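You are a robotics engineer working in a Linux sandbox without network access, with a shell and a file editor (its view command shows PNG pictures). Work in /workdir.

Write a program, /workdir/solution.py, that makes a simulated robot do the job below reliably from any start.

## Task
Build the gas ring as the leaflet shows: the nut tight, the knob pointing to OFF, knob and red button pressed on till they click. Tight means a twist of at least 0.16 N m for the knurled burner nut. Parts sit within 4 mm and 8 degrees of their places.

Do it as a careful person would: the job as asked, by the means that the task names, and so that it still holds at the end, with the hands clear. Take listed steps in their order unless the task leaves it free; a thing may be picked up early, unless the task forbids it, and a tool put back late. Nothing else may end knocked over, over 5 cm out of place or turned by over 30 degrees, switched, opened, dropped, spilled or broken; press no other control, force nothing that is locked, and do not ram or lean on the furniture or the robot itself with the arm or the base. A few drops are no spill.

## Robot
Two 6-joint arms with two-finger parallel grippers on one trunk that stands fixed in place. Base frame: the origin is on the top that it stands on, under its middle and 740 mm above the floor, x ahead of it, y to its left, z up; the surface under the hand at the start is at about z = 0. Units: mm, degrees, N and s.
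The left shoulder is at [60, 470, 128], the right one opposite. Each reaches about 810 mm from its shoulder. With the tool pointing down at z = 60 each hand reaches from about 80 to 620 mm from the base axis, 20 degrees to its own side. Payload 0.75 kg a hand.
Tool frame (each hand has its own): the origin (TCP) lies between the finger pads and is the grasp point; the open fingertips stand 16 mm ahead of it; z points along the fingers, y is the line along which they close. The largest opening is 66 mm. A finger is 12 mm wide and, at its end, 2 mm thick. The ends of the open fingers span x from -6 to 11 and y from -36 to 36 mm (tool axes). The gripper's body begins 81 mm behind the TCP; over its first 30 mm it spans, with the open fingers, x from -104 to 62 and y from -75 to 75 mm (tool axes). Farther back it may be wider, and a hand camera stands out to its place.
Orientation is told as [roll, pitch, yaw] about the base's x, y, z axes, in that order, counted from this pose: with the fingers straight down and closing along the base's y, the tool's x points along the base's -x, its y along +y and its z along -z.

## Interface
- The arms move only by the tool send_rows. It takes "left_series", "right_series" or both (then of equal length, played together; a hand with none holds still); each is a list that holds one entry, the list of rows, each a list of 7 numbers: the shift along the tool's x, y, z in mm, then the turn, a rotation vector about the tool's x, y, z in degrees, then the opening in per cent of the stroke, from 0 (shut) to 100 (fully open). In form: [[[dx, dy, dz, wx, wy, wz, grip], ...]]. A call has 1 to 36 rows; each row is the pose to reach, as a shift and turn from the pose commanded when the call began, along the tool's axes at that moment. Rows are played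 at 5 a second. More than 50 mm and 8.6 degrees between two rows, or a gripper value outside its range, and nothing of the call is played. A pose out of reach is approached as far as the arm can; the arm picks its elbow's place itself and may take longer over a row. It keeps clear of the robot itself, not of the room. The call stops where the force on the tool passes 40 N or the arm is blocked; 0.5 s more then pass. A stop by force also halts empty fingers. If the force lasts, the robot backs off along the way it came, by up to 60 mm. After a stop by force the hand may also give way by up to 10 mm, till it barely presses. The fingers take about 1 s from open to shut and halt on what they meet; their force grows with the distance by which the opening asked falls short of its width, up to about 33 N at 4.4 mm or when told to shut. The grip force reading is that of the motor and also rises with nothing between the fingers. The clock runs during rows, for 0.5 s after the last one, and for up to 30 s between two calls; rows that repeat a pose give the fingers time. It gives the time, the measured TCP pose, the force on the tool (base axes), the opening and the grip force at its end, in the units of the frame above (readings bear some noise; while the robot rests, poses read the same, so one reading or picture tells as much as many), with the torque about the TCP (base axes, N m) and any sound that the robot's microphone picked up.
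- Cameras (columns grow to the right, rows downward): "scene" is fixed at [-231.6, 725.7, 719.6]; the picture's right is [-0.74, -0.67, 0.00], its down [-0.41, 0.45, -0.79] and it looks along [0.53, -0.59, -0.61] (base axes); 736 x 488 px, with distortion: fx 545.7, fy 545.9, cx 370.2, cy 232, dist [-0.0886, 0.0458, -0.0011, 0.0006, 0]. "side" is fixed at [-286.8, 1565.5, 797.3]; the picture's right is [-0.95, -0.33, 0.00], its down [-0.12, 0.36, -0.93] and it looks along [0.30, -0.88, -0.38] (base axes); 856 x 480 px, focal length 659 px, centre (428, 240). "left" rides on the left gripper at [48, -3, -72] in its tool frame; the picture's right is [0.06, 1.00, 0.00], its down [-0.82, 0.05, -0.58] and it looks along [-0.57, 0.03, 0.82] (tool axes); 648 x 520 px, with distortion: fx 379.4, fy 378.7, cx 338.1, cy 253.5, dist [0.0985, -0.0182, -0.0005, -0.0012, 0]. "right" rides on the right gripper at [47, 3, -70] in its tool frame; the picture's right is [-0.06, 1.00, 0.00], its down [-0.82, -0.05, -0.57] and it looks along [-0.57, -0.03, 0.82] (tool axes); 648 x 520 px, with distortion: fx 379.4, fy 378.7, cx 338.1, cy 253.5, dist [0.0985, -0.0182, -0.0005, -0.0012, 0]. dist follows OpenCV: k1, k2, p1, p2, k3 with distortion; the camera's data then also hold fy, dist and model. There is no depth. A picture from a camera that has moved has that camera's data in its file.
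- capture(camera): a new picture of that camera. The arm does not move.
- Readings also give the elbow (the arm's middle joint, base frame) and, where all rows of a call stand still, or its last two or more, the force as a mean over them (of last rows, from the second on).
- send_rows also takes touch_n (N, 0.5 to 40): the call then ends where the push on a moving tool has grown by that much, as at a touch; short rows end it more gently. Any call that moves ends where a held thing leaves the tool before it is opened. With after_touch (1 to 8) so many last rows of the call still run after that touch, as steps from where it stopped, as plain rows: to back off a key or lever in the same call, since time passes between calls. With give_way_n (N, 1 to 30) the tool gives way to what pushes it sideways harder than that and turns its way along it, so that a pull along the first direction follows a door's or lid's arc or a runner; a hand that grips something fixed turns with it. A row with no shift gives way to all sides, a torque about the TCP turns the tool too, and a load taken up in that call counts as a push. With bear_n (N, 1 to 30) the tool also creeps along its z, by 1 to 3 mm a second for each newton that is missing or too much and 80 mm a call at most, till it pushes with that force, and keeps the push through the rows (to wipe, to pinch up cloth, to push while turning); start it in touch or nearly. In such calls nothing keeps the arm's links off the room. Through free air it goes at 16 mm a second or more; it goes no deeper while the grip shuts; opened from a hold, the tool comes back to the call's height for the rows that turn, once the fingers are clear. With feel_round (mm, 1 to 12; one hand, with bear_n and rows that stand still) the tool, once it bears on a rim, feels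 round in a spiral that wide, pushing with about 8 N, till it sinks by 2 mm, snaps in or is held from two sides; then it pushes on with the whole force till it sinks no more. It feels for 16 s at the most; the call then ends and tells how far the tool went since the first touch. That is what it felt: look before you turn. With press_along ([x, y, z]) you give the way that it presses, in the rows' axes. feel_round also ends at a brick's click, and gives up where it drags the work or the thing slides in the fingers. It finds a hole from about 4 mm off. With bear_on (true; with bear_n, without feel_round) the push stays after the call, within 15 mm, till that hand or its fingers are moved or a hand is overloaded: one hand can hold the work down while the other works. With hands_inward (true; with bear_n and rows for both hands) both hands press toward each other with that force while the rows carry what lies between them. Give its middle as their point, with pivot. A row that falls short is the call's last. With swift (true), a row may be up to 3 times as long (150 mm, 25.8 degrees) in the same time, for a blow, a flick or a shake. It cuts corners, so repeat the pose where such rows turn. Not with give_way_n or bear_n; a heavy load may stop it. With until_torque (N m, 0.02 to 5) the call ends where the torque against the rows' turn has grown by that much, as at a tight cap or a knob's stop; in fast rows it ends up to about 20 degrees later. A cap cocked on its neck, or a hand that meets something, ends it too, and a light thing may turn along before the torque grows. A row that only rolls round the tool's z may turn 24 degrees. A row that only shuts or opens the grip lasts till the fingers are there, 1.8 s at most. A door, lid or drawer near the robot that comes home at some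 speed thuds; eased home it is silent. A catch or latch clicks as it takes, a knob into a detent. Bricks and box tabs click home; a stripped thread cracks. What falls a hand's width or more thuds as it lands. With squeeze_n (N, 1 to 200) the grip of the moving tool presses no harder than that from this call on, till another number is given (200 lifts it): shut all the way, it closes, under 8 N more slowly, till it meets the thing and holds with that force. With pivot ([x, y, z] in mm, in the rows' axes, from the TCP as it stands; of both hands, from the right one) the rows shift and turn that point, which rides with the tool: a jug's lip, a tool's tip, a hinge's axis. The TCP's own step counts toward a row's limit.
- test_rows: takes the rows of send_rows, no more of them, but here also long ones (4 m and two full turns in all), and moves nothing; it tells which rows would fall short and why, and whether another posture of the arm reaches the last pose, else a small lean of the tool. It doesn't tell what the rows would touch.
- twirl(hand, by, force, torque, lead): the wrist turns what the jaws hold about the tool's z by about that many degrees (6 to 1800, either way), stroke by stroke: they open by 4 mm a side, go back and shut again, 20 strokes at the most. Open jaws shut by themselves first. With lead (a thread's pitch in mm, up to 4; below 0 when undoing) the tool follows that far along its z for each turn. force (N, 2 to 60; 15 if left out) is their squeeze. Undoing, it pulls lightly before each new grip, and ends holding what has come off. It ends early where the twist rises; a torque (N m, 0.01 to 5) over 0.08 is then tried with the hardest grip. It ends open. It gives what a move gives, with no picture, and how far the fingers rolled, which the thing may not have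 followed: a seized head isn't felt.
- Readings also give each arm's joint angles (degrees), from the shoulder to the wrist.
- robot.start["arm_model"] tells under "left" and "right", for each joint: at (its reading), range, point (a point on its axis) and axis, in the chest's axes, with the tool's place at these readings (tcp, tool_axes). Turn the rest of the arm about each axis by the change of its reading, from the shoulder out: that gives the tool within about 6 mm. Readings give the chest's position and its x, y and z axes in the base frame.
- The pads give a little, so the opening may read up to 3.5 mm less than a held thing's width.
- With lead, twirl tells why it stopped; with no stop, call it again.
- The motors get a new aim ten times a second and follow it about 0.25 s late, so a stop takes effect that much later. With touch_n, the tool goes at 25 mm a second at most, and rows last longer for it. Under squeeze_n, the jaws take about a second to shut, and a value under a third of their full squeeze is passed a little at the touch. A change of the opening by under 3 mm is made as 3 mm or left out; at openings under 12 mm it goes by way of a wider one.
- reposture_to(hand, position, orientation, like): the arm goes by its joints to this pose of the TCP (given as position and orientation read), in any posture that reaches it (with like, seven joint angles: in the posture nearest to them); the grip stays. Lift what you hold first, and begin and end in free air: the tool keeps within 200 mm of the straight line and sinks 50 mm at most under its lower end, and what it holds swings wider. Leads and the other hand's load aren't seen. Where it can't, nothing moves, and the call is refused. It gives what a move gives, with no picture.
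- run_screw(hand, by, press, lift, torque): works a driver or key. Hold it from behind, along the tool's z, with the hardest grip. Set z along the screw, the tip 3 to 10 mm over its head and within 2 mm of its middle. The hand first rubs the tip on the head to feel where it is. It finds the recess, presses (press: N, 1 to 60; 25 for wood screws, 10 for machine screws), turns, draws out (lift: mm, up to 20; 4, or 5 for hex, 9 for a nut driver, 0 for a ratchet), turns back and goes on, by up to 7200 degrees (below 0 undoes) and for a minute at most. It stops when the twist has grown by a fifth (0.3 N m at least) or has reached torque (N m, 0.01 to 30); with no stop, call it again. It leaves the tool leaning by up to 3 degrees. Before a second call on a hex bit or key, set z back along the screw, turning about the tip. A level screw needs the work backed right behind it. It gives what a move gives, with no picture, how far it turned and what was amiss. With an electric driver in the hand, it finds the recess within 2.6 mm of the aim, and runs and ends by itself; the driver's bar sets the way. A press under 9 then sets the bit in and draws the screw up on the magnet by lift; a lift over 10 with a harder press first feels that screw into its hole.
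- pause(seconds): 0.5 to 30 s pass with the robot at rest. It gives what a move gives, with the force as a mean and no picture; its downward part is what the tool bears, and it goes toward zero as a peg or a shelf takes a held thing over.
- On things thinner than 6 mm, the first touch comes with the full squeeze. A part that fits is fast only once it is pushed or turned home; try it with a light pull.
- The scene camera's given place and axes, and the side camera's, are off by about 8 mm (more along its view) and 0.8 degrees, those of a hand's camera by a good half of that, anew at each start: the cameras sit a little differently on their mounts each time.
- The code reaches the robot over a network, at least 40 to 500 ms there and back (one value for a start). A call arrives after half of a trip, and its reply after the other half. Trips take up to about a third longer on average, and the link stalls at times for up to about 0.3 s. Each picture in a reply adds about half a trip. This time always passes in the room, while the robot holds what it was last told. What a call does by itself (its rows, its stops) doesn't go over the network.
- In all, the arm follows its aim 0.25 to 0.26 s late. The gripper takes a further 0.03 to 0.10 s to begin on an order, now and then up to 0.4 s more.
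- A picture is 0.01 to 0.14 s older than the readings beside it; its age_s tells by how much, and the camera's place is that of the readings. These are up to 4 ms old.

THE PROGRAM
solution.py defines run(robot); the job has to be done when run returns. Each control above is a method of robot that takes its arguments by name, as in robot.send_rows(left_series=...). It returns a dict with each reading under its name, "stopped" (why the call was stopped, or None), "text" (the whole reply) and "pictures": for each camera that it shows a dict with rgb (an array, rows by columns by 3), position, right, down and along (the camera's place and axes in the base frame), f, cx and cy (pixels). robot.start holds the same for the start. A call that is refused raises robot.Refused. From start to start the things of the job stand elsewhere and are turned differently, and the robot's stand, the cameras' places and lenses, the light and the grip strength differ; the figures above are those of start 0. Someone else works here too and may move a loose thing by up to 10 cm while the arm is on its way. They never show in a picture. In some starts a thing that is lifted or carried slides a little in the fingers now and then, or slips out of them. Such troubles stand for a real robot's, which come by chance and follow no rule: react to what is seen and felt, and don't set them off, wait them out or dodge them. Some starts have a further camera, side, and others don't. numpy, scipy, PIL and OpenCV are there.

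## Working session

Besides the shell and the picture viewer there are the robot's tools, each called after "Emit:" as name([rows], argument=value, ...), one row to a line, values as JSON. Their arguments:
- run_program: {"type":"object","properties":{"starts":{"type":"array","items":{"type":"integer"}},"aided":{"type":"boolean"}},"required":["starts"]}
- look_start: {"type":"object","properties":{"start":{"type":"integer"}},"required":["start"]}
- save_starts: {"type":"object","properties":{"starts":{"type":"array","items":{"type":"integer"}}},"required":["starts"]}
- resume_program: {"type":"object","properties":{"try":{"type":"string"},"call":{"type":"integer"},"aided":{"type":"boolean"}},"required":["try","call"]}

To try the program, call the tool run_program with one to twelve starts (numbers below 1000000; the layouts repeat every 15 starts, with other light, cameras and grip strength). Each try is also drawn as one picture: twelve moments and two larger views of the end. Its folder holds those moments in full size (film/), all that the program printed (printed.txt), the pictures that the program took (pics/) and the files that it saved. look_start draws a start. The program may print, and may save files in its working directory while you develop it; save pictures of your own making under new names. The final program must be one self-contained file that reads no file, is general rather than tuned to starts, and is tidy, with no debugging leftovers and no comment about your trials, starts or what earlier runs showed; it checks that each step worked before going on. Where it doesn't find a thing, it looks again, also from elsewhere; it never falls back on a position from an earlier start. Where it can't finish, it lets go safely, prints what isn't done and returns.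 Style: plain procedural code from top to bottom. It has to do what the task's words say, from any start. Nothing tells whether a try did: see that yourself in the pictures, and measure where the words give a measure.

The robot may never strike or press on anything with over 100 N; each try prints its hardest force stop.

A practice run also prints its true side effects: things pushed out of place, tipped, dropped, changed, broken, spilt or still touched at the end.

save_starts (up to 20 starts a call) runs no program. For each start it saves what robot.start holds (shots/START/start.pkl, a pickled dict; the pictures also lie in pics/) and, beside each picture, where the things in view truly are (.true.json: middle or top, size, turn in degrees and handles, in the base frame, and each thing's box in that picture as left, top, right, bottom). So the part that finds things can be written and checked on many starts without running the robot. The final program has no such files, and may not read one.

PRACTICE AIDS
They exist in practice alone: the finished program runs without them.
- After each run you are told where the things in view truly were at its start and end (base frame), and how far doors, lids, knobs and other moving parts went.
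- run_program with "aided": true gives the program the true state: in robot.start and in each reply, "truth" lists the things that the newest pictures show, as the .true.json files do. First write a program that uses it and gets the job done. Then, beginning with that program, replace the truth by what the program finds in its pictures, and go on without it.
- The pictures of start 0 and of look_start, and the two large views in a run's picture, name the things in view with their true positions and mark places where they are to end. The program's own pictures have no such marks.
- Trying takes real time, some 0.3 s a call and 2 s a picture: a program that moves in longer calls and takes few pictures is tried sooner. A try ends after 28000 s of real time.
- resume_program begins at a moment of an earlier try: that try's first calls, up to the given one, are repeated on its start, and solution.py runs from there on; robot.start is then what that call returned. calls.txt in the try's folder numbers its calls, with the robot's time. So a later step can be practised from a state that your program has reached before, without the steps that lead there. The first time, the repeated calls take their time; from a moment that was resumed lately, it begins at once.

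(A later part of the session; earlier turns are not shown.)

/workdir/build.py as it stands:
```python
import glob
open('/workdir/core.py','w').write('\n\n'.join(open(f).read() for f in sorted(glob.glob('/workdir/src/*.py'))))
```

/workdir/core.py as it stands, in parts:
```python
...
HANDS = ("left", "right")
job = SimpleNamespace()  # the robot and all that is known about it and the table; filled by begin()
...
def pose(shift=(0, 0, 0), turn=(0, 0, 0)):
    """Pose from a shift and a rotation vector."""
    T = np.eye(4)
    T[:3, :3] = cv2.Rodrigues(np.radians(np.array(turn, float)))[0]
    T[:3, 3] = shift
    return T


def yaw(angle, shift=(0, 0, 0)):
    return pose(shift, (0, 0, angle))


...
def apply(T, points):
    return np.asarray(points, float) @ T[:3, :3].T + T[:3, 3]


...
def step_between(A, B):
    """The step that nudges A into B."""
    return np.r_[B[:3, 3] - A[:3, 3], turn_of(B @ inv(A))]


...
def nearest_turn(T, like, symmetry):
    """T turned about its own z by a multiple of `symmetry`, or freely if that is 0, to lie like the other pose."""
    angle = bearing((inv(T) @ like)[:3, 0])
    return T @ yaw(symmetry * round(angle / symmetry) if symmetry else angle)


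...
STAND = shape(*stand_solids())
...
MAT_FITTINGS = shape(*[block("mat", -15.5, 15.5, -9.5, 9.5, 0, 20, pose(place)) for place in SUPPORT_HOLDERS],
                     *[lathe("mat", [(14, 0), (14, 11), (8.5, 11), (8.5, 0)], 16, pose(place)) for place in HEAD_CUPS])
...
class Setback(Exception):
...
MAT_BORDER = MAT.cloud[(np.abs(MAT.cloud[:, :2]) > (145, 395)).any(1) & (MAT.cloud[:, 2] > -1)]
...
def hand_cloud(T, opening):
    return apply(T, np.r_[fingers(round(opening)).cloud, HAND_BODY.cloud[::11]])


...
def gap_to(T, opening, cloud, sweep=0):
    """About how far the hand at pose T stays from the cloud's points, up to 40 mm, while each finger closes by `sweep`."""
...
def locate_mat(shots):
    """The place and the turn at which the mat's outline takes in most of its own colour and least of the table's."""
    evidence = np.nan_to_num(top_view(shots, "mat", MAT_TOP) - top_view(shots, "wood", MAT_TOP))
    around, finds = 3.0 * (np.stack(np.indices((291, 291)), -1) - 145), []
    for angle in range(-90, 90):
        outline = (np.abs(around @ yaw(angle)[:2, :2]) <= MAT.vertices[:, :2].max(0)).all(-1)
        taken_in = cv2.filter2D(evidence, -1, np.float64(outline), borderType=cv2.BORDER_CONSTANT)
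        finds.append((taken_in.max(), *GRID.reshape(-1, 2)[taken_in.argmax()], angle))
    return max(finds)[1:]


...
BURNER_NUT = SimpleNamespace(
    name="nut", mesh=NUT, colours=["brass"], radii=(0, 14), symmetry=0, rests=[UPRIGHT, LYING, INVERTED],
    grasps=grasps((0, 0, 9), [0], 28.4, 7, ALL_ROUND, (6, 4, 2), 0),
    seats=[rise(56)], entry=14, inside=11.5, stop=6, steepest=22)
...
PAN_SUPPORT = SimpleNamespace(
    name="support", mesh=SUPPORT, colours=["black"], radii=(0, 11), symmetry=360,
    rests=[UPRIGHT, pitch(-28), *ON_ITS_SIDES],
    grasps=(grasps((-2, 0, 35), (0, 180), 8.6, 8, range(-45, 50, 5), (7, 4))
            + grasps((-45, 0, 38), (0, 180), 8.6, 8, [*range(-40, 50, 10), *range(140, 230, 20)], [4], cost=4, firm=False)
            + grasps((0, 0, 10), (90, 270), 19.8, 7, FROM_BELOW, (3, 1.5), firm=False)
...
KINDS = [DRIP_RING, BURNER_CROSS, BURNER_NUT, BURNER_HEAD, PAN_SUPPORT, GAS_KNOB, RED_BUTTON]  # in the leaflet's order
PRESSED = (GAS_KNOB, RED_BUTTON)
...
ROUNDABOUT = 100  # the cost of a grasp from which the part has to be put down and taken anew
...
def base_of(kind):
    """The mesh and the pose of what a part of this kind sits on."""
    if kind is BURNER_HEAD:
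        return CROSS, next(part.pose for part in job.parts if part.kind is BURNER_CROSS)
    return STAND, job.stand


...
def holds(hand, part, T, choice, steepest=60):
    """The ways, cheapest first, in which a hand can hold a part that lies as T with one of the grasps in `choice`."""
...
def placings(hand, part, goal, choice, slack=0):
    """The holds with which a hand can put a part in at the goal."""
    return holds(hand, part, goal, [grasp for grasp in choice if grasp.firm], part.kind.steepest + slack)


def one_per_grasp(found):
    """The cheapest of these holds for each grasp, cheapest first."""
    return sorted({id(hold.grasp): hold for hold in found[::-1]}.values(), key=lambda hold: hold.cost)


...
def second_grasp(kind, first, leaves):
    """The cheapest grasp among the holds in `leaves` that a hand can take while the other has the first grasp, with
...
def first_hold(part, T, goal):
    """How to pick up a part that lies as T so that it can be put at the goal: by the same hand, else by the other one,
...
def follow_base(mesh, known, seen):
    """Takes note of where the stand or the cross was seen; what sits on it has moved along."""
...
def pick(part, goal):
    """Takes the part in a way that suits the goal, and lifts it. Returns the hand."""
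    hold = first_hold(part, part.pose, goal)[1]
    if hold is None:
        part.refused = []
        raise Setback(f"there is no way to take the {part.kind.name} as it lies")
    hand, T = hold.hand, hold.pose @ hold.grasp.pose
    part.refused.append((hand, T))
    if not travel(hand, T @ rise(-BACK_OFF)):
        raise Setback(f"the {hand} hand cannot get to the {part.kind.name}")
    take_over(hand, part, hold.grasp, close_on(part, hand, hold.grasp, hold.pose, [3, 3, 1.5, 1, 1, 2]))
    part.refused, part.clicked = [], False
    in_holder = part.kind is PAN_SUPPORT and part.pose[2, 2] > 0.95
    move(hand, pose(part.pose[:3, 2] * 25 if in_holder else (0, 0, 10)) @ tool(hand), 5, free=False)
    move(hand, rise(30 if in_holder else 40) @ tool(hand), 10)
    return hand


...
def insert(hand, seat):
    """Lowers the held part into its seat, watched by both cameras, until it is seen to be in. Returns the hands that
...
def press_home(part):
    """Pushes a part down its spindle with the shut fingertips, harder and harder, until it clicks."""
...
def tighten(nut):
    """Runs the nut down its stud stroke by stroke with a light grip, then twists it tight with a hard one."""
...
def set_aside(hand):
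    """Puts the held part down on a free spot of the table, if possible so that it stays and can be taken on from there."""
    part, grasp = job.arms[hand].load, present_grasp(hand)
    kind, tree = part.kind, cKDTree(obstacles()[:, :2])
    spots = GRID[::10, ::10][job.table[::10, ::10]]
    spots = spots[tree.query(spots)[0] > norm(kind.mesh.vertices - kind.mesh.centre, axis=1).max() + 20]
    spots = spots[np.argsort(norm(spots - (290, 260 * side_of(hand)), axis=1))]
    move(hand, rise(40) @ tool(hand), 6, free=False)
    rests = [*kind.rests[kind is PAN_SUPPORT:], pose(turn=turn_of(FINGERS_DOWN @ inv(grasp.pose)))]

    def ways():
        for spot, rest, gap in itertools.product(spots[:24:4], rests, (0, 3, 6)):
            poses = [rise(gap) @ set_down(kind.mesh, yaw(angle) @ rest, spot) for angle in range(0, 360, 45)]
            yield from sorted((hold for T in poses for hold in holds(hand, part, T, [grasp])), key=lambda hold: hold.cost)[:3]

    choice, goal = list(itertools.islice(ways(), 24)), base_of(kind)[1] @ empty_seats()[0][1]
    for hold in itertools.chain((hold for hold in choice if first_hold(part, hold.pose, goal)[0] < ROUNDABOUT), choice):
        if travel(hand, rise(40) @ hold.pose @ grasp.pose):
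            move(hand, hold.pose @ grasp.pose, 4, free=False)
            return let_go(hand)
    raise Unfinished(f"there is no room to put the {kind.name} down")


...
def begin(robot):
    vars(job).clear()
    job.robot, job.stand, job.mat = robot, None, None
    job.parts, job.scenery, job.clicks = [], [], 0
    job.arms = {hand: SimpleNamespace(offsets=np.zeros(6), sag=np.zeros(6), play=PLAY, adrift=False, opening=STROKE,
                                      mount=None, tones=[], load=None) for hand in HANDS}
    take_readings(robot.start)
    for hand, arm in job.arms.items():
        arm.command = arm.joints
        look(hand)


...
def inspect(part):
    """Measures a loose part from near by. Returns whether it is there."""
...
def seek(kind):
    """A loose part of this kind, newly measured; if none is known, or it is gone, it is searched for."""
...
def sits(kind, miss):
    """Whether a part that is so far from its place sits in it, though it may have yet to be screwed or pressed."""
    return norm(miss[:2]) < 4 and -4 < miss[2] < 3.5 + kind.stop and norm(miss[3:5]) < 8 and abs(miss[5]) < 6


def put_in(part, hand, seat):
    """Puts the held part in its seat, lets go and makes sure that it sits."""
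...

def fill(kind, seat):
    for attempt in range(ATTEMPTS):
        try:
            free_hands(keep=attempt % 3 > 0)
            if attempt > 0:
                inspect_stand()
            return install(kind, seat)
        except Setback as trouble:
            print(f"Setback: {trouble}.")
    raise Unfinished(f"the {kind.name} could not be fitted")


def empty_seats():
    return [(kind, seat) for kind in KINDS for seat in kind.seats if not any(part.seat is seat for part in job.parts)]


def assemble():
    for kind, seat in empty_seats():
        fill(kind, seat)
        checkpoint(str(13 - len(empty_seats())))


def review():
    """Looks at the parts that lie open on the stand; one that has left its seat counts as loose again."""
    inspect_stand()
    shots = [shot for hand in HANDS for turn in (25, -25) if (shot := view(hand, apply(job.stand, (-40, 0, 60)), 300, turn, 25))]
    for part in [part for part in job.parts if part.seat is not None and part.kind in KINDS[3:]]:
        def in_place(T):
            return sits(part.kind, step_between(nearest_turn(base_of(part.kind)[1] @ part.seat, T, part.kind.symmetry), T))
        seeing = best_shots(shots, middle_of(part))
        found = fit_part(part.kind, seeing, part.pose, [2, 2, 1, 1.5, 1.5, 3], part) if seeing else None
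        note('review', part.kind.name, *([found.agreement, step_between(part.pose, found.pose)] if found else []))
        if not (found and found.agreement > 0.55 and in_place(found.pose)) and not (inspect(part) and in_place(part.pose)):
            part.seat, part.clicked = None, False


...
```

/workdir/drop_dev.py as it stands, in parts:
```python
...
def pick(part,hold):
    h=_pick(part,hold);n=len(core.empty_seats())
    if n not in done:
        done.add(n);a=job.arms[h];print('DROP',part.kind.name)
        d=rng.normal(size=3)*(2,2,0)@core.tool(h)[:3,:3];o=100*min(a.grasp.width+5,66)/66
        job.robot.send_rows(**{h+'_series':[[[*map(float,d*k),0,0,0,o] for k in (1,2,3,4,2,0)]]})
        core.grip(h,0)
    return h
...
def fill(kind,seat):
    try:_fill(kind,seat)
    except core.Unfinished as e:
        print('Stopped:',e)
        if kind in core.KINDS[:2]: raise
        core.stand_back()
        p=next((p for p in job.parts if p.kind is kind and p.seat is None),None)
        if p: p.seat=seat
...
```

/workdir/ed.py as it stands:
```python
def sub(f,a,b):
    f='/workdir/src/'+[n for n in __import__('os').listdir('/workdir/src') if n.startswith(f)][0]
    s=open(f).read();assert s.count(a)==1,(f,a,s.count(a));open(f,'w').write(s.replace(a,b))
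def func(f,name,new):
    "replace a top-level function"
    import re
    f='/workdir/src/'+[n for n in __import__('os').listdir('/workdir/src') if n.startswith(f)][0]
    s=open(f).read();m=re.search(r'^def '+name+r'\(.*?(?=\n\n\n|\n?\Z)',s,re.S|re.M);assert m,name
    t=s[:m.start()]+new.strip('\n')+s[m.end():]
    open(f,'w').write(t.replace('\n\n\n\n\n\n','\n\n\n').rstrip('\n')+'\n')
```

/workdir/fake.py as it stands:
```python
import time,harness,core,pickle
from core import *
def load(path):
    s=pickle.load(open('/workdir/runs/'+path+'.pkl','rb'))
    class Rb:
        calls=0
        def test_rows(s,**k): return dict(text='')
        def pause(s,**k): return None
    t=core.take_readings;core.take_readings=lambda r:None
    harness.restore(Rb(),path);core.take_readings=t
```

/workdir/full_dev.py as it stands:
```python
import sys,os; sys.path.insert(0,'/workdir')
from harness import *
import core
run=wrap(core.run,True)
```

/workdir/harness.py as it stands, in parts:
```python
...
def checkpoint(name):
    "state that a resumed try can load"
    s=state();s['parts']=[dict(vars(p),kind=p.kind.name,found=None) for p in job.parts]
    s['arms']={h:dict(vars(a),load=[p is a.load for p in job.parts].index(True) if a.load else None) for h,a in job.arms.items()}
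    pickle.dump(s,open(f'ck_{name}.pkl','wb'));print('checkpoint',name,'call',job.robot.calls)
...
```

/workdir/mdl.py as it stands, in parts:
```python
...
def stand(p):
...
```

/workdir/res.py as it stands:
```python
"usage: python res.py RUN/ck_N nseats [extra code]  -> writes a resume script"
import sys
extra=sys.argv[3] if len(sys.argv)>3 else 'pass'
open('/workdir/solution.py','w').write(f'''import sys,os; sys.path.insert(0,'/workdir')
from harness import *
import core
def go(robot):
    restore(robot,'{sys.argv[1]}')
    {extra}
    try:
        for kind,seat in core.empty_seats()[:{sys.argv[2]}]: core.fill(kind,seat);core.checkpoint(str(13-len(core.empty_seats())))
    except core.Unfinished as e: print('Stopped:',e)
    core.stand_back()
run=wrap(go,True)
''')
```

```bash
cd /workdir && cat > t44.py <<'EOF'
from fake import *
load('039_start61/ck_10')
job.mat=yaw(0,(309,22,8));job.scenery[1]=apply(job.mat, np.r_[MAT_FITTINGS.cloud, MAT_BORDER])
part=[p for p in job.parts if p.kind is PAN_SUPPORT and p.seat is None][0];kind=part.kind
print(part.pose[:3,3])
goal=job.stand@PAN_SUPPORT.seats[3]
def d(g): return f'{apply(g.pose,(3,0,11)).round()} dir {np.round(g.pose[:3,2],1)} x {np.round(g.pose[:3,0],1)}'
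leaves=placings('left',part,goal,kind.grasps)
for l in leaves: print('leave',round(l.cost,1),d(l.grasp))
takes=one_per_grasp(holds('right',part,part.pose,kind.grasps))
for t in takes:
    if not t.grasp.firm:
        c,g=second_grasp(kind,t.grasp,leaves);print('take',round(t.cost,1),d(t.grasp),c)
        giver=hand_cloud(t.grasp.pose,t.grasp.width)
        print('    ',[(round(l.grasp.pose[:3,2]@t.grasp.pose[:3,2],1),round(gap_to(l.grasp.pose,l.grasp.width,giver))) for l in leaves])
EOF
OMP_NUM_THREADS=1 python t44.py | sed 's/np.float64//g' | head -60; grep -E "Setback|checkpoint 1[0-3]|built|Not" runs/038_start46/log.txt
```

```text
[ 427.04 -214.53    8.91]
leave 2.1 [-1.  0. 33.] dir [ 0.6  0.  -0.8] x [-0.8  0.  -0.6]
leave 2.4 [-1.  0. 33.] dir [ 0.5  0.  -0.9] x [-0.9  0.  -0.5]
leave 2.8 [-1.  0. 33.] dir [ 0.6  0.  -0.8] x [-0.8  0.  -0.6]
leave 3.0 [-3.  0. 36.] dir [ 0.6  0.  -0.8] x [-0.8  0.  -0.6]
leave 3.2 [-2.  0. 36.] dir [ 0.5  0.  -0.9] x [-0.9  0.  -0.5]
leave 3.6 [-3.  0. 36.] dir [ 0.6  0.  -0.8] x [-0.8  0.  -0.6]
leave 3.6 [-1.  0. 34.] dir [ 0.7  0.  -0.7] x [-0.7  0.  -0.7]
leave 4.5 [-3.  0. 36.] dir [ 0.7  0.  -0.7] x [-0.7  0.  -0.7]
leave 4.7 [-1. -0. 33.] dir [ 0.6 -0.  -0.8] x [ 0.8 -0.   0.6]
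leave 5.1 [-1. -0. 33.] dir [ 0.6 -0.  -0.8] x [ 0.8 -0.   0.6]
leave 5.4 [-1. -0. 33.] dir [ 0.5 -0.  -0.9] x [ 0.9 -0.   0.5]
leave 5.6 [-3.  0. 36.] dir [ 0.6 -0.  -0.8] x [ 0.8 -0.   0.6]
leave 5.9 [-3.  0. 36.] dir [ 0.6 -0.  -0.8] x [ 0.8 -0.   0.6]
leave 6.2 [-2.  0. 36.] dir [ 0.5 -0.  -0.9] x [ 0.9 -0.   0.5]
leave 6.9 [-3.  0. 36.] dir [ 0.7 -0.  -0.7] x [ 0.7 -0.   0.7]
leave 8.2 [-1. -0. 33.] dir [ 0.4 -0.  -0.9] x [ 0.9 -0.   0.4]
leave 8.9 [-2.  0. 36.] dir [ 0.4 -0.  -0.9] x [ 0.9 -0.   0.4]
leave 9.0 [-1.  0. 33.] dir [ 0.4  0.  -0.9] x [-0.9  0.  -0.4]
leave 9.7 [-2.  0. 36.] dir [ 0.4  0.  -0.9] x [-0.9  0.  -0.4]
take 4.0 [-45.  -0.  39.] dir [-0.  0. -1.] x [ 1. -0. -0.] 100
     [((0.8), -40), ((0.9), -34), ((0.8), -44), ((0.8), -38), ((0.9), -33), ((0.8), -44), ((0.7), -52), ((0.7), -50), ((0.8), -59), ((0.8), -57), ((0.9), -52), ((0.8), -57), ((0.8), -56), ((0.9), -50), ((0.7), -58), ((0.9), -44), ((0.9), -42), ((0.9), -32), ((0.9), -30)]
take 4.0 [-45.   0.  39.] dir [ 0.  0. -1.] x [-1.  0. -0.] 100
     [((0.8), -58), ((0.9), -55), ((0.8), -58), ((0.8), -58), ((0.9), -54), ((0.8), -59), ((0.7), -59), ((0.7), -59), ((0.8), -59), ((0.8), -59), ((0.9), -58), ((0.8), -59), ((0.8), -59), ((0.9), -59), ((0.7), -59), ((0.9), -59), ((0.9), -59), ((0.9), -47), ((0.9), -47)]
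take 4.1 [-45.   0.  39.] dir [-0.2  0.  -1. ] x [-1.   0.   0.2] 100
     [((0.7), -59), ((0.8), -59), ((0.6), -59), ((0.7), -59), ((0.8), -59), ((0.6), -59), ((0.6), -59), ((0.6), -59), ((0.6), -55), ((0.7), -58), ((0.8), -58), ((0.6), -54), ((0.7), -59), ((0.8), -59), ((0.6), -47), ((0.8), -59), ((0.8), -59), ((0.8), -55), ((0.8), -53)]
take 4.2 [-45.  -0.  39.] dir [-0.2  0.  -1. ] x [ 1.  -0.  -0.2] 100
     [((0.7), -47), ((0.8), -40), ((0.6), -53), ((0.7), -44), ((0.8), -39), ((0.6), -51), ((0.6), -57), ((0.6), -56), ((0.6), -57), ((0.7), -57), ((0.8), -58), ((0.6), -56), ((0.7), -58), ((0.8), -58), ((0.6), -55), ((0.8), -54), ((0.8), -52), ((0.8), -34), ((0.8), -33)]
take 4.3 [-45.   0.  39.] dir [ 0.2 -0.  -1. ] x [ 1.  -0.   0.2] 100
     [((0.9), -35), ((0.9), -41), ((0.9), -39), ((0.9), -32), ((0.9), -39), ((0.9), -38), ((0.8), -45), ((0.8), -43), ((0.9), -58), ((0.9), -50), ((0.9), -43), ((0.9), -55), ((0.9), -48), ((0.9), -40), ((0.8), -58), ((1.0), -38), ((1.0), -37), ((1.0), -51), ((1.0), -50)]
take 4.3 [-45.   0.  39.] dir [ 0.2  0.  -1. ] x [-1.   0.  -0.2] 100
     [((0.9), -51), ((0.9), -38), ((0.9), -59), ((0.9), -51), ((0.9), -38), ((0.9), -59), ((0.8), -59), ((0.8), -59), ((0.9), -59), ((0.9), -59), ((0.9), -59), ((0.9), -59), ((0.9), -59), ((0.9), -59), ((0.8), -59), ((1.0), -59), ((1.0), -57), ((1.0), -26), ((1.0), -26)]
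take 4.5 [-45.   0.  39.] dir [-0.3  0.  -0.9] x [-0.9  0.   0.3] 100
     [((0.6), -59), ((0.6), -59), ((0.5), -58), ((0.6), -59), ((0.6), -59), ((0.5), -56), ((0.4), -53), ((0.4), -52), ((0.5), -44), ((0.6), -49), ((0.6), -54), ((0.5), -41), ((0.6), -46), ((0.6), -53), ((0.4), -36), ((0.7), -59), ((0.7), -58), ((0.7), -58), ((0.7), -59)]
take 4.9 [-45.   0.  39.] dir [ 0.3 -0.  -0.9] x [ 0.9 -0.   0.3] 100
     [((1.0), -49), ((1.0), -58), ((0.9), -45), ((1.0), -48), ((1.0), -59), ((0.9), -42), ((0.9), -41), ((0.9), -38), ((0.9), -49), ((1.0), -42), ((1.0), -46), ((0.9), -46), ((1.0), -39), ((1.0), -45), ((0.9), -53), ((1.0), -50), ((1.0), -47), ((1.0), -58), ((1.0), -59)]
take 4.9 [-45.   0.  39.] dir [ 0.3  0.  -0.9] x [-0.9  0.  -0.3] 100
     [((1.0), -31), ((1.0), -27), ((0.9), -43), ((1.0), -30), ((1.0), -25), ((0.9), -43), ((0.9), -55), ((0.9), -56), ((0.9), -57), ((1.0), -56), ((1.0), -59), ((0.9), -57), ((1.0), -59), ((1.0), -57), ((0.9), -58), ((1.0), -51), ((1.0), -51), ((1.0), -29), ((1.0), -28)]
take 4.9 [-45.  -0.  39.] dir [-0.3  0.  -0.9] x [ 0.9 -0.  -0.3] 100
     [((0.6), -54), ((0.6), -49), ((0.5), -58), ((0.6), -54), ((0.6), -47), ((0.5), -58), ((0.4), -59), ((0.4), -57), ((0.5), -53), ((0.6), -58), ((0.6), -59), ((0.5), -56), ((0.6), -58), ((0.6), -58), ((0.4), -46), ((0.7), -58), ((0.7), -59), ((0.7), -41), ((0.7), -39)]
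take 5.5 [-44.   0.  39.] dir [-0.5  0.  -0.9] x [-0.9  0.   0.5] 100
     [((0.4), -49), ((0.5), -54), ((0.3), -45), ((0.4), -46), ((0.5), -51), ((0.3), -42), ((0.3), -38), ((0.3), -35), ((0.3), -32), ((0.4), -37), ((0.5), -42), ((0.3), -30), ((0.4), -34), ((0.5), -39), ((0.3), -25), ((0.6), -47), ((0.6), -44), ((0.6), -59), ((0.6), -59)]
take 5.8 [-46.   0.  39.] dir [ 0.5  0.  -0.9] x [-0.9  0.  -0.5] 100
     [((1.0), -30), ((1.0), -36), ((1.0), -33), ((1.0), -27), ((1.0), -36), ((1.0), -30), ((1.0), -37), ((1.0), -35), ((1.0), -57), ((1.0), -55), ((1.0), -44), ((1.0), -57), ((1.0), -55), ((1.0), -44), ((1.0), -57), ((1.0), -33), ((1.0), -33), ((1.0), -49), ((1.0), -50)]
take 5.8 [-46.   0.  39.] dir [ 0.5 -0.  -0.9] x [ 0.9 -0.   0.5] 100
     [((1.0), -59), ((1.0), -59), ((1.0), -57), ((1.0), -58), ((1.0), -59), ((1.0), -57), ((1.0), -53), ((1.0), -50), ((1.0), -44), ((1.0), -53), ((1.0), -56), ((1.0), -44), ((1.0), -53), ((1.0), -53), ((1.0), -45), ((1.0), -56), ((1.0), -54), ((1.0), -59), ((1.0), -58)]
take 5.9 [-44.  -0.  39.] dir [-0.5  0.  -0.9] x [ 0.9 -0.  -0.5] 100
     [((0.4), -59), ((0.5), -58), ((0.3), -58), ((0.4), -59), ((0.5), -57), ((0.3), -58), ((0.3), -58), ((0.3), -58), ((0.3), -39), ((0.4), -51), ((0.5), -59), ((0.3), -39), ((0.4), -51), ((0.5), -59), ((0.3), -25), ((0.6), -59), ((0.6), -59), ((0.6), -50), ((0.6), -49)]
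take 7.0 [-46.   0.  39.] dir [ 0.6 -0.  -0.8] x [ 0.8 -0.   0.6] 100
     [((1.0), -59), ((1.0), -59), ((1.0), -58), ((1.0), -59), ((1.0), -59), ((1.0), -59), ((1.0), -59), ((1.0), -59), ((1.0), -57), ((1.0), -58), ((1.0), -59), ((1.0), -59), ((1.0), -59), ((1.0), -59), ((1.0), -50), ((1.0), -59), ((1.0), -59), ((1.0), -56), ((1.0), -56)]
take 7.0 [-46.   0.  39.] dir [ 0.6  0.  -0.8] x [-0.8  0.  -0.6] 100
     [((1.0), -45), ((1.0), -56), ((1.0), -33), ((1.0), -45), ((1.0), -57), ((1.0), -31), ((1.0), -35), ((1.0), -33), ((1.0), -49), ((1.0), -38), ((1.0), -38), ((1.0), -49), ((1.0), -37), ((1.0), -36), ((1.0), -56), ((1.0), -42), ((1.0), -39), ((1.0), -59), ((1.0), -57)]
take 8.7 [-44.  -0.  39.] dir [-0.6  0.  -0.8] x [ 0.8 -0.  -0.6] 100
     [((0.3), -56), ((0.3), -58), ((0.2), -58), ((0.3), -57), ((0.3), -56), ((0.2), -59), ((0.1), -52), ((0.1), -52), ((0.2), -19), ((0.3), -30), ((0.3), -44), ((0.2), -17), ((0.3), -30), ((0.3), -44), ((0.1), -15), ((0.4), -54), ((0.4), -55), ((0.4), -59), ((0.4), -56)]
Setback: the drip ring has slipped out of the fingers.
Setback: the cross has slipped out of the fingers.
Setback: the nut has slipped out of the fingers.
Setback: the nut has slipped out of the fingers.
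Setback: the head has slipped out of the fingers.
Setback: the head has slipped out of the fingers.
Setback: the head has slipped out of the fingers.
Setback: the head has slipped out of the fingers.
Setback: the head has slipped out of the fingers.
Setback: the head does not go in.
Setback: the head has turned in the fingers.
Setback: the support has slipped out of the fingers.
Setback: the support cannot be passed to the left hand.
Setback: the support cannot be passed to the left hand.
Setback: the support cannot be passed to the left hand.
Setback: the support cannot be passed to the left hand.
Setback: the support has slipped out of the fingers.
Setback: the support has slipped out of the fingers.
Setback: the fingers have not closed on the support.
checkpoint 10 call 1523
Setback: the support has slipped out of the fingers.
Setback: the support cannot be passed to the left hand.
checkpoint 11 call 1663
Setback: the knob has slipped out of the fingers.
checkpoint 12 call 1763
Setback: the button has slipped out of the fingers.
checkpoint 13 call 1854
The gas ring is built.
```

```bash
cd /workdir && cat > /tmp/e.py <<'EOF'
import sys; sys.path.insert(0,'/workdir')
from ed import *
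func('a','install','''
def is_in(part, seat):
    goal = nearest_turn(base_of(part.kind)[1] @ seat, part.pose, part.kind.symmetry)
    return sits(part.kind, step_between(goal, part.pose))


def within_reach(part, seat):
    """Whether a part can be taken to a seat without being put down on the way."""
    return first_hold(part, part.pose, base_of(part.kind)[1] @ seat)[0] < ROUNDABOUT


def choose(kind):
    """The next part of this kind and the seat for it. Where the loose part cannot be taken to an empty seat, one that
    has been fitted may move over and leave its own seat to it."""
    part, seats = seek(kind), [seat for each, seat in empty_seats() if each is kind]
    for suits, seat in itertools.product((is_in, within_reach), seats):
        if suits(part, seat):
            return part, seat
    for twin in job.parts:
        if twin.kind is kind and twin.seat is not None and within_reach(part, twin.seat) and within_reach(twin, seats[0]):
            return twin, seats[0]
    return part, seats[0]


def install(kind):
    """Fits a part of this kind, going on from wherever an earlier attempt has left it."""
    hand = next((hand for hand in HANDS if job.arms[hand].load), None)
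    if hand:
        part = job.arms[hand].load
    else:
        part, job.seat = choose(kind)
    if hand or not is_in(part, job.seat):
        put_in(part, hand or pick(part, base_of(kind)[1] @ job.seat), job.seat)
    if kind is BURNER_NUT:
        tighten(part)
    if kind in PRESSED and not part.clicked:
        press_home(part)
    part.seat = job.seat
''')
sub('a','def fill(kind, seat):','def fill(kind):')
sub('a','return install(kind, seat)','return install(kind)')
func('a','assemble','''
def assemble():
    for kind in KINDS:
        for _ in 2 * kind.seats:
            if any(each is kind for each, _ in empty_seats()):
                fill(kind)
                checkpoint(str(13 - len(empty_seats())))
''')
sub('a','''        def in_place(T):
            return sits(part.kind, step_between(nearest_turn(base_of(part.kind)[1] @ part.seat, T, part.kind.symmetry), T))
''','')
sub('a','in_place(found.pose)) and not (inspect(part) and in_place(part.pose)):','is_in(found, part.seat)) and not (inspect(part) and is_in(part, part.seat)):')
sub('a','job.robot, job.stand, job.mat = robot, None, None','job.robot, job.stand, job.mat, job.seat = robot, None, None, None')
sub('9','base_of(kind)[1] @ empty_seats()[0][1]','base_of(kind)[1] @ job.seat')
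sub('9','part.refused, part.clicked = [], False','part.refused, part.seat, part.clicked = [], None, False')
EOF
python /tmp/e.py && python build.py && sed -i 's/for kind,seat in core.empty_seats()\[:{sys.argv\[2\]}\]: core.fill(kind,seat);/for _ in range({sys.argv[2]}): core.fill(core.empty_seats()[0][0]);/' res.py && grep fill res.py; cat drop_dev.py; cat > t45.py <<'EOF'
from fake import *
import sys
core.note=lambda *a,**k:None
load('039_start61/ck_10')
job.mat=yaw(0,(309,22,8));job.scenery[1]=apply(job.mat, np.r_[MAT_FITTINGS.cloud, MAT_BORDER])
S0=job.stand;K=PAN_SUPPORT
loose=[p for p in job.parts if p.kind is K and p.seat is None][0]
twins=[p for p in job.parts if p.kind is K and p.seat is not None]
job.parts=[p for p in job.parts if not any(p is t for t in twins)]
def f(c,h): return '-' if c>=100 else f'{h.hand[0]}{c:.0f}'
for x,y,a in [(348,35,3),(370,20,0),(350,60,8),(350,60,-8),(330,80,0),(280,60,0),(350,-30,0),(290,-20,-8)]:
    follow_base(STAND,job.stand,yaw(a,(x,y,8)))
    d=[first_hold(loose,loose.pose,job.stand@s) for s in K.seats];print(x,y,a,[f(*v) for v in d])
    for k,s in enumerate(K.seats):
        if d[k][0]>=100: print('   seat',k,'from',[f(*first_hold(loose,job.stand@t,job.stand@s)) for t in K.seats if t is not s])
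EOF
time OMP_NUM_THREADS=1 python t45.py
```

```text
        for _ in range({sys.argv[2]}): core.fill(core.empty_seats()[0][0]);core.checkpoint(str(13-len(core.empty_seats())))
import sys,os; sys.path.insert(0,'/workdir')
from harness import *
import core
_pick=core.pick;done=set();rng=np.random.default_rng()
def pick(part,hold):
    h=_pick(part,hold);n=len(core.empty_seats())
    if n not in done:
        done.add(n);a=job.arms[h];print('DROP',part.kind.name)
        d=rng.normal(size=3)*(2,2,0)@core.tool(h)[:3,:3];o=100*min(a.grasp.width+5,66)/66
        job.robot.send_rows(**{h+'_series':[[[*map(float,d*k),0,0,0,o] for k in (1,2,3,4,2,0)]]})
        core.grip(h,0)
    return h
core.pick=pick
_fill=core.fill
def fill(kind,seat):
    try:_fill(kind,seat)
    except core.Unfinished as e:
        print('Stopped:',e)
        if kind in core.KINDS[:2]: raise
        core.stand_back()
        p=next((p for p in job.parts if p.kind is kind and p.seat is None),None)
        if p: p.seat=seat
core.fill=fill;core.ATTEMPTS=5;core.review=lambda:None
run=wrap(core.run,True)
348 35 3 ['r10', 'r19', 'r0', '-']
   seat 3 from ['l4', 'l14', 'l4']
370 20 0 ['r9', 'r19', 'r0', '-']
   seat 3 from ['l7', '-', 'l6']
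350 60 8 ['r18', 'r19', 'r0', '-']
   seat 3 from ['l3', 'l6', 'l3']
350 60 -8 ['r22', 'r19', 'r0', 'r7']
330 80 0 ['r19', 'r19', 'r0', '-']
   seat 3 from ['l1', '-', 'l1']
280 60 0 ['r8', 'r12', 'r0', 'r1']
350 -30 0 ['r5', 'r3', 'r0', 'r0']
290 -20 -8 ['r3', 'r2', 'r0', 'r0']
real	0m17.003s
user	0m16.028s
sys	0m0.200s
```

```bash
cd /workdir && cat > /tmp/e.py <<'EOF'
import sys; sys.path.insert(0,'/workdir')
from ed import *
func('a','assemble','''
def assemble():
    """Fills the empty seats in the leaflet's order; each takes two moves at the most."""
    for kind in KINDS:
        for _ in range(2 * len(kind.seats)):
            if any(each is kind for each, _ in empty_seats()):
                fill(kind)
                checkpoint(str(13 - len(empty_seats())))
''')
EOF
python /tmp/e.py && python build.py && cp full_dev.py solution.py && sed -i 's/def fill(kind,seat):/def fill(kind):/; s/_fill(kind,seat)/_fill(kind)/; s/if p: p.seat=seat/if p: p.seat=core.empty_seats()[0][1]/' drop_dev.py
```

```text
(no output)
```

Emit:
run_program(starts=[76,91,84,85,86,87,88,89], aided=true)

```text
start 76: the program ran to its end; ended at 1591 s after 981 calls; force stops 0; side effects: none; picture: runs/041_start76/film.png
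truly, at the start (base frame, mm): gas ring stand middle [318.0, 31.0, 48.0], turned -87.0 degrees; steel drip ring middle [342.0, 285.0, 21.0], turned -90.0 degrees; burner cross middle [232.0, -175.0, 18.0], turned -90.0 degrees; burner head middle [158.0, -303.0, 25.0], turned -57.0 degrees; burner head middle [308.0, -341.0, 25.0], turned -84.0 degrees; burner head middle [231.0, -401.0, 17.0], turned 16.0 degrees; burner head middle [515.0, -264.0, 17.0], turned -90.0 degrees; pan support middle [388.0, -160.0, 28.0], turned 0.0 degrees; pan support middle [388.0, -218.0, 29.0], turned 0.0 degrees; pan support middle [388.0, -276.0, 29.0], turned 0.0 degrees; pan support middle [388.0, -334.0, 29.0], turned 0.0 degrees; knurled burner nut middle [159.0, 226.0, 16.0], turned 7.0 degrees; gas knob middle [274.0, 459.0, 13.0], turned -147.0 degrees; igniter button middle [215.0, 239.0, 18.0], turned -66.0 degrees; green parts board middle [307.0, 20.0, 14.0], turned -90.0 degrees; gas ring leaflet middle [581.0, 36.0, 133.0], turned -91.0 degrees
truly, at the end (base frame, mm): gas ring stand middle [318.0, 31.0, 48.0], turned -87.0 degrees; steel drip ring middle [346.0, 34.0, 70.0], turned -6.0 degrees; burner cross middle [345.0, 33.0, 54.0], turned -177.0 degrees; burner head middle [382.0, 35.0, 69.0], turned -175.0 degrees; burner head middle [346.0, -4.0, 69.0], turned 138.0 degrees; burner head middle [307.0, 32.0, 69.0], turned -103.0 degrees; burner head middle [342.0, 71.0, 69.0], turned 93.0 degrees; pan support middle [412.0, -27.0, 86.0], turned -42.0 degrees; pan support middle [404.0, 100.0, 86.0], turned 48.0 degrees; pan support middle [279.0, 93.0, 86.0], turned 138.0 degrees; pan support middle [286.0, -34.0, 86.0], turned -132.0 degrees; knurled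 burner nut middle [345.0, 33.0, 72.0], turned 56.0 degrees; gas knob middle [203.0, 25.0, 58.0], turned -87.0 degrees; igniter button middle [207.0, -29.0, 55.0], turned -52.0 degrees
cross is not where it was. | The gas ring is built.
cpu 234 calls 981 shots 237

start 91: the program ran to its end; ended at 1780 s after 973 calls; force stops 0; side effects: none; picture: runs/041_start91/film.png
truly, at the start (base frame, mm): gas ring stand middle [318.0, 31.0, 48.0], turned -87.0 degrees; steel drip ring middle [342.0, 285.0, 21.0], turned -90.0 degrees; burner cross middle [232.0, -175.0, 18.0], turned -90.0 degrees; burner head middle [158.0, -303.0, 25.0], turned -57.0 degrees; burner head middle [308.0, -341.0, 25.0], turned -84.0 degrees; burner head middle [231.0, -401.0, 17.0], turned 16.0 degrees; burner head middle [515.0, -264.0, 17.0], turned -90.0 degrees; pan support middle [388.0, -160.0, 28.0], turned 0.0 degrees; pan support middle [388.0, -218.0, 29.0], turned 0.0 degrees; pan support middle [388.0, -276.0, 29.0], turned 0.0 degrees; pan support middle [388.0, -334.0, 29.0], turned 0.0 degrees; knurled burner nut middle [159.0, 226.0, 16.0], turned 7.0 degrees; gas knob middle [274.0, 459.0, 13.0], turned -147.0 degrees; igniter button middle [215.0, 239.0, 18.0], turned -66.0 degrees; green parts board middle [307.0, 20.0, 14.0], turned -90.0 degrees; gas ring leaflet middle [581.0, 36.0, 133.0], turned -91.0 degrees
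truly, at the end (base frame, mm): gas ring stand middle [318.0, 32.0, 48.0], turned -87.0 degrees; steel drip ring middle [345.0, 33.0, 70.0], turned -7.0 degrees; burner cross middle [345.0, 34.0, 54.0], turned -84.0 degrees; burner head middle [384.0, 37.0, 69.0], turned 175.0 degrees; burner head middle [342.0, 72.0, 69.0], turned -87.0 degrees; burner head middle [308.0, 31.0, 69.0], turned -93.0 degrees; burner head middle [350.0, -4.0, 69.0], turned -97.0 degrees; pan support middle [286.0, -34.0, 86.0], turned -132.0 degrees; pan support middle [404.0, 100.0, 86.0], turned 48.0 degrees; pan support middle [412.0, -26.0, 86.0], turned -42.0 degrees; pan support middle [278.0, 92.0, 86.0], turned 138.0 degrees; knurled burner nut middle [345.0, 33.0, 72.0], turned 79.0 degrees; gas knob middle [203.0, 25.0, 58.0], turned -86.0 degrees; igniter button middle [207.0, -28.0, 55.0], turned -54.0 degrees
The gas ring is built.
cpu 212 calls 973 shots 224

start 84: the program ran to its end; ended at 1678 s after 1005 calls; force stops 1, the hardest at 40 N; side effects: none; picture: runs/041_start84/film.png
truly, at the start (base frame, mm): gas ring stand middle [302.0, 20.0, 48.0], turned -90.0 degrees; steel drip ring middle [342.0, 285.0, 21.0], turned -90.0 degrees; burner cross middle [232.0, -175.0, 18.0], turned -90.0 degrees; burner head middle [93.0, -345.0, 17.0], turned 146.0 degrees; burner head middle [147.0, -245.0, 17.0], turned -23.0 degrees; burner head middle [244.0, -259.0, 25.0], turned 172.0 degrees; burner head middle [458.0, -399.0, 17.0], turned -160.0 degrees; pan support middle [388.0, -160.0, 28.0], turned 0.0 degrees; pan support middle [388.0, -218.0, 29.0], turned 0.0 degrees; pan support middle [388.0, -276.0, 29.0], turned 0.0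 degrees; pan support middle [388.0, -334.0, 29.0], turned 0.0 degrees; knurled burner nut middle [184.0, 179.0, 16.0], turned -166.0 degrees; gas knob middle [185.0, 389.0, 21.0], turned 96.0 degrees; igniter button middle [189.0, 282.0, 18.0], turned -90.0 degrees; green parts board middle [307.0, 20.0, 14.0], turned -90.0 degrees
truly, at the end (base frame, mm): gas ring stand middle [302.0, 20.0, 48.0], turned -90.0 degrees; steel drip ring middle [329.0, 21.0, 70.0], turned -114.0 degrees; burner cross middle [329.0, 20.0, 54.0], turned 179.0 degrees; burner head middle [328.0, -18.0, 69.0], turned -18.0 degrees; burner head middle [330.0, 58.0, 69.0], turned -114.0 degrees; burner head middle [291.0, 21.0, 69.0], turned 1.0 degrees; burner head middle [367.0, 20.0, 69.0], turned -92.0 degrees; pan support middle [393.0, -43.0, 86.0], turned -45.0 degrees; pan support middle [266.0, -43.0, 86.0], turned -135.0 degrees; pan support middle [392.0, 84.0, 86.0], turned 45.0 degrees; pan support middle [266.0, 84.0, 86.0], turned 135.0 degrees; knurled burner nut middle [329.0, 20.0, 72.0], turned -168.0 degrees; gas knob middle [187.0, 20.0, 58.0], turned -90.0 degrees; igniter button middle [187.0, -33.0, 55.0], turned -93.0 degrees
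right hand has met something on its way. | The gas ring is built.
cpu 266 calls 1005 shots 228

start 85: the program ran to its end; ended at 1567 s after 983 calls; force stops 0; side effects: none; picture: runs/041_start85/film.png
truly, at the start (base frame, mm): gas ring stand middle [290.0, 46.0, 48.0], turned -95.0 degrees; steel drip ring middle [342.0, 285.0, 21.0], turned -90.0 degrees; burner cross middle [149.0, -166.0, 17.0], turned 14.0 degrees; burner head middle [228.0, -369.0, 25.0], turned -1.0 degrees; burner head middle [303.0, -418.0, 17.0], turned -18.0 degrees; burner head middle [177.0, -372.0, 25.0], turned 13.0 degrees; burner head middle [456.0, -422.0, 17.0], turned -2.0 degrees; pan support middle [388.0, -160.0, 28.0], turned 0.0 degrees; pan support middle [388.0, -218.0, 29.0], turned 0.0 degrees; pan support middle [388.0, -276.0, 29.0], turned 0.0 degrees; pan support middle [388.0, -334.0, 29.0], turned 0.0 degrees; knurled burner nut middle [189.0, 210.0, 16.0], turned -90.0 degrees; gas knob middle [190.0, 450.0, 13.0], turned 163.0 degrees; igniter button middle [216.0, 263.0, 18.0], turned -96.0 degrees; green parts board middle [307.0, 20.0, 14.0], turned -90.0 degrees; gas ring leaflet middle [580.0, 105.0, 133.0], turned -90.0 degrees
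truly, at the end (base frame, mm): gas ring stand middle [290.0, 46.0, 48.0], turned -95.0 degrees; steel drip ring middle [317.0, 46.0, 70.0], turned -15.0 degrees; burner cross middle [317.0, 45.0, 54.0], turned -94.0 degrees; burner head middle [319.0, 83.0, 69.0], turned -53.0 degrees; burner head middle [314.0, 7.0, 69.0], turned -70.0 degrees; burner head middle [279.0, 48.0, 69.0], turned 155.0 degrees; burner head middle [354.0, 42.0, 69.0], turned -107.0 degrees; pan support middle [259.0, 112.0, 86.0], turned 130.0 degrees; pan support middle [249.0, -14.0, 86.0], turned -140.0 degrees; pan support middle [385.0, 102.0, 86.0], turned 40.0 degrees; pan support middle [375.0, -24.0, 86.0], turned -50.0 degrees; knurled burner nut middle [317.0, 44.0, 72.0], turned -2.0 degrees; gas knob middle [176.0, 56.0, 58.0], turned -97.0 degrees; igniter button middle [171.0, 2.0, 55.0], turned -109.0 degrees
The gas ring is built.
cpu 210 calls 983 shots 219

start 86: the program ran to its end; ended at 1515 s after 964 calls; force stops 0; side effects: none; picture: runs/041_start86/film.png
truly, at the start (base frame, mm): gas ring stand middle [302.0, 20.0, 48.0], turned -90.0 degrees; steel drip ring middle [342.0, 285.0, 21.0], turned -90.0 degrees; burner cross middle [272.0, -194.0, 18.0], turned 90.0 degrees; burner head middle [243.0, -368.0, 25.0], turned -71.0 degrees; burner head middle [176.0, -155.0, 25.0], turned -30.0 degrees; burner head middle [110.0, -307.0, 17.0], turned -100.0 degrees; burner head middle [372.0, -419.0, 17.0], turned -158.0 degrees; pan support middle [388.0, -160.0, 28.0], turned 0.0 degrees; pan support middle [388.0, -218.0, 29.0], turned 0.0 degrees; pan support middle [388.0, -276.0, 29.0], turned 0.0 degrees; pan support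 middle [388.0, -334.0, 29.0], turned 0.0 degrees; knurled burner nut middle [172.0, 201.0, 16.0], turned 162.0 degrees; gas knob middle [91.0, 302.0, 13.0], turned 141.0 degrees; igniter button middle [185.0, 151.0, 18.0], turned -172.0 degrees
truly, at the end (base frame, mm): gas ring stand middle [302.0, 20.0, 48.0], turned -90.0 degrees; steel drip ring middle [329.0, 19.0, 70.0], turned -113.0 degrees; burner cross middle [329.0, 21.0, 54.0], turned 2.0 degrees; burner head middle [291.0, 20.0, 69.0], turned 147.0 degrees; burner head middle [367.0, 21.0, 69.0], turned -172.0 degrees; burner head middle [328.0, 59.0, 69.0], turned 92.0 degrees; burner head middle [330.0, -17.0, 69.0], turned 135.0 degrees; pan support middle [392.0, -43.0, 86.0], turned -45.0 degrees; pan support middle [266.0, 84.0, 86.0], turned 135.0 degrees; pan support middle [392.0, 84.0, 86.0], turned 45.0 degrees; pan support middle [266.0, -43.0, 86.0], turned -135.0 degrees; knurled burner nut middle [329.0, 20.0, 72.0], turned 177.0 degrees; gas knob middle [187.0, 20.0, 58.0], turned -90.0 degrees; igniter button middle [187.0, -33.0, 55.0], turned -64.0 degrees
knob is not where it was. | The gas ring is built.
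cpu 246 calls 964 shots 225

start 87: the program ran to its end; ended at 1768 s after 895 calls; force stops 0; side effects: none; picture: runs/041_start87/film.png
truly, at the start (base frame, mm): gas ring stand middle [294.0, 55.0, 48.0], turned -91.0 degrees; steel drip ring middle [343.0, 377.0, 21.0], turned 1.0 degrees; burner cross middle [259.0, -188.0, 18.0], turned 81.0 degrees; burner head middle [198.0, -399.0, 17.0], turned 54.0 degrees; burner head middle [410.0, -373.0, 25.0], turned -104.0 degrees; burner head middle [108.0, -285.0, 17.0], turned 34.0 degrees; burner head middle [355.0, -413.0, 17.0], turned -75.0 degrees; pan support middle [388.0, -160.0, 28.0], turned 0.0 degrees; pan support middle [388.0, -218.0, 29.0], turned 0.0 degrees; pan support middle [388.0, -276.0, 29.0], turned 0.0 degrees; pan support middle [388.0, -334.0, 29.0], turned 0.0 degrees; knurled burner nut middle [239.0, 226.0, 16.0], turned -172.0 degrees; gas knob middle [196.0, 379.0, 21.0], turned -33.0 degrees; igniter button middle [166.0, 291.0, 18.0], turned -104.0 degrees
truly, at the end (base frame, mm): gas ring stand middle [294.0, 55.0, 48.0], turned -91.0 degrees; steel drip ring middle [321.0, 55.0, 70.0], turned 77.0 degrees; burner cross middle [321.0, 55.0, 54.0], turned -89.0 degrees; burner head middle [359.0, 56.0, 69.0], turned -136.0 degrees; burner head middle [321.0, 17.0, 69.0], turned -134.0 degrees; burner head middle [283.0, 55.0, 69.0], turned -148.0 degrees; burner head middle [320.0, 93.0, 69.0], turned -145.0 degrees; pan support middle [386.0, 117.0, 86.0], turned 44.0 degrees; pan support middle [383.0, -9.0, 86.0], turned -46.0 degrees; pan support middle [259.0, 119.0, 86.0], turned 134.0 degrees; pan support middle [257.0, -7.0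, 86.0], turned -136.0 degrees; knurled burner nut middle [321.0, 55.0, 72.0], turned -176.0 degrees; gas knob middle [179.0, 58.0, 58.0], turned -89.0 degrees; igniter button middle [178.0, 4.0, 55.0], turned -112.0 degrees
The gas ring is built.
cpu 202 calls 895 shots 207

start 88: the program ran to its end; ended at 1764 s after 966 calls; force stops 0; side effects: none; picture: runs/041_start88/film.png
truly, at the start (base frame, mm): gas ring stand middle [253.0, 36.0, 48.0], turned -93.0 degrees; steel drip ring middle [342.0, 285.0, 21.0], turned -90.0 degrees; burner cross middle [191.0, -177.0, 18.0], turned 145.0 degrees; burner head middle [146.0, -292.0, 17.0], turned -131.0 degrees; burner head middle [459.0, -405.0, 17.0], turned 44.0 degrees; burner head middle [228.0, -401.0, 17.0], turned 60.0 degrees; burner head middle [297.0, -185.0, 25.0], turned -141.0 degrees; pan support middle [388.0, -160.0, 28.0], turned 0.0 degrees; pan support middle [388.0, -218.0, 29.0], turned 0.0 degrees; pan support middle [388.0, -276.0, 29.0], turned 0.0 degrees; pan support middle [388.0, -334.0, 29.0], turned 0.0 degrees; knurled burner nut middle [187.0, 219.0, 16.0], turned 3.0 degrees; gas knob middle [188.0, 397.0, 21.0], turned -6.0 degrees; igniter button middle [191.0, 263.0, 18.0], turned 172.0 degrees; green parts board middle [307.0, 20.0, 14.0], turned -90.0 degrees; gas ring leaflet middle [575.0, -6.0, 133.0], turned -89.0 degrees
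truly, at the end (base frame, mm): gas ring stand middle [253.0, 36.0, 48.0], turned -93.0 degrees; steel drip ring middle [280.0, 34.0, 70.0], turned -166.0 degrees; burner cross middle [280.0, 35.0, 54.0], turned -91.0 degrees; burner head middle [281.0, 73.0, 69.0], turned 115.0 degrees; burner head middle [280.0, -3.0, 69.0], turned 121.0 degrees; burner head middle [242.0, 35.0, 69.0], turned -141.0 degrees; burner head middle [318.0, 34.0, 69.0], turned 77.0 degrees; pan support middle [346.0, 95.0, 86.0], turned 42.0 degrees; pan support middle [340.0, -31.0, 86.0], turned -48.0 degrees; pan support middle [220.0, 101.0, 86.0], turned 132.0 degrees; pan support middle [214.0, -25.0, 86.0], turned -138.0 degrees; knurled burner nut middle [280.0, 35.0, 72.0], turned 151.0 degrees; gas knob middle [138.0, 42.0, 58.0], turned -93.0 degrees; igniter button middle [136.0, -11.0, 55.0], turned -42.0 degrees
head slip | knob cannot be passed to the right hand. | The gas ring is built.
cpu 222 calls 966 shots 216

start 89: the program ran to its end; ended at 1394 s after 874 calls; force stops 0; side effects: none; picture: runs/041_start89/film.png
truly, at the start (base frame, mm): gas ring stand middle [302.0, 20.0, 48.0], turned -90.0 degrees; steel drip ring middle [342.0, 285.0, 21.0], turned -90.0 degrees; burner cross middle [269.0, -174.0, 18.0], turned 91.0 degrees; burner head middle [106.0, -318.0, 17.0], turned -5.0 degrees; burner head middle [464.0, -401.0, 17.0], turned 170.0 degrees; burner head middle [198.0, -298.0, 25.0], turned 57.0 degrees; burner head middle [347.0, -438.0, 17.0], turned -102.0 degrees; pan support middle [388.0, -160.0, 28.0], turned 0.0 degrees; pan support middle [388.0, -218.0, 29.0], turned 0.0 degrees; pan support middle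 [388.0, -276.0, 29.0], turned 0.0 degrees; pan support middle [388.0, -334.0, 29.0], turned 0.0 degrees; knurled burner nut middle [201.0, 237.0, 16.0], turned -109.0 degrees; gas knob middle [56.0, 304.0, 13.0], turned 15.0 degrees; igniter button middle [205.0, 292.0, 18.0], turned -143.0 degrees; green parts board middle [307.0, 20.0, 14.0], turned -90.0 degrees; gas ring leaflet middle [580.0, 16.0, 133.0], turned -90.0 degrees
truly, at the end (base frame, mm): gas ring stand middle [302.0, 20.0, 48.0], turned -90.0 degrees; steel drip ring middle [330.0, 20.0, 70.0], turned -9.0 degrees; burner cross middle [329.0, 19.0, 54.0], turned 89.0 degrees; burner head middle [291.0, 20.0, 69.0], turned 123.0 degrees; burner head middle [367.0, 19.0, 69.0], turned 37.0 degrees; burner head middle [329.0, -19.0, 69.0], turned 64.0 degrees; burner head middle [330.0, 57.0, 69.0], turned -91.0 degrees; pan support middle [392.0, 83.0, 86.0], turned 45.0 degrees; pan support middle [392.0, -43.0, 86.0], turned -45.0 degrees; pan support middle [266.0, 83.0, 86.0], turned 135.0 degrees; pan support middle [266.0, -44.0, 86.0], turned -135.0 degrees; knurled burner nut middle [329.0, 20.0, 72.0], turned -44.0 degrees; gas knob middle [187.0, 20.0, 58.0], turned -90.0 degrees; igniter button middle [187.0, -34.0, 55.0], turned 172.0 degrees
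The gas ring is built.
cpu 202 calls 874 shots 208
```

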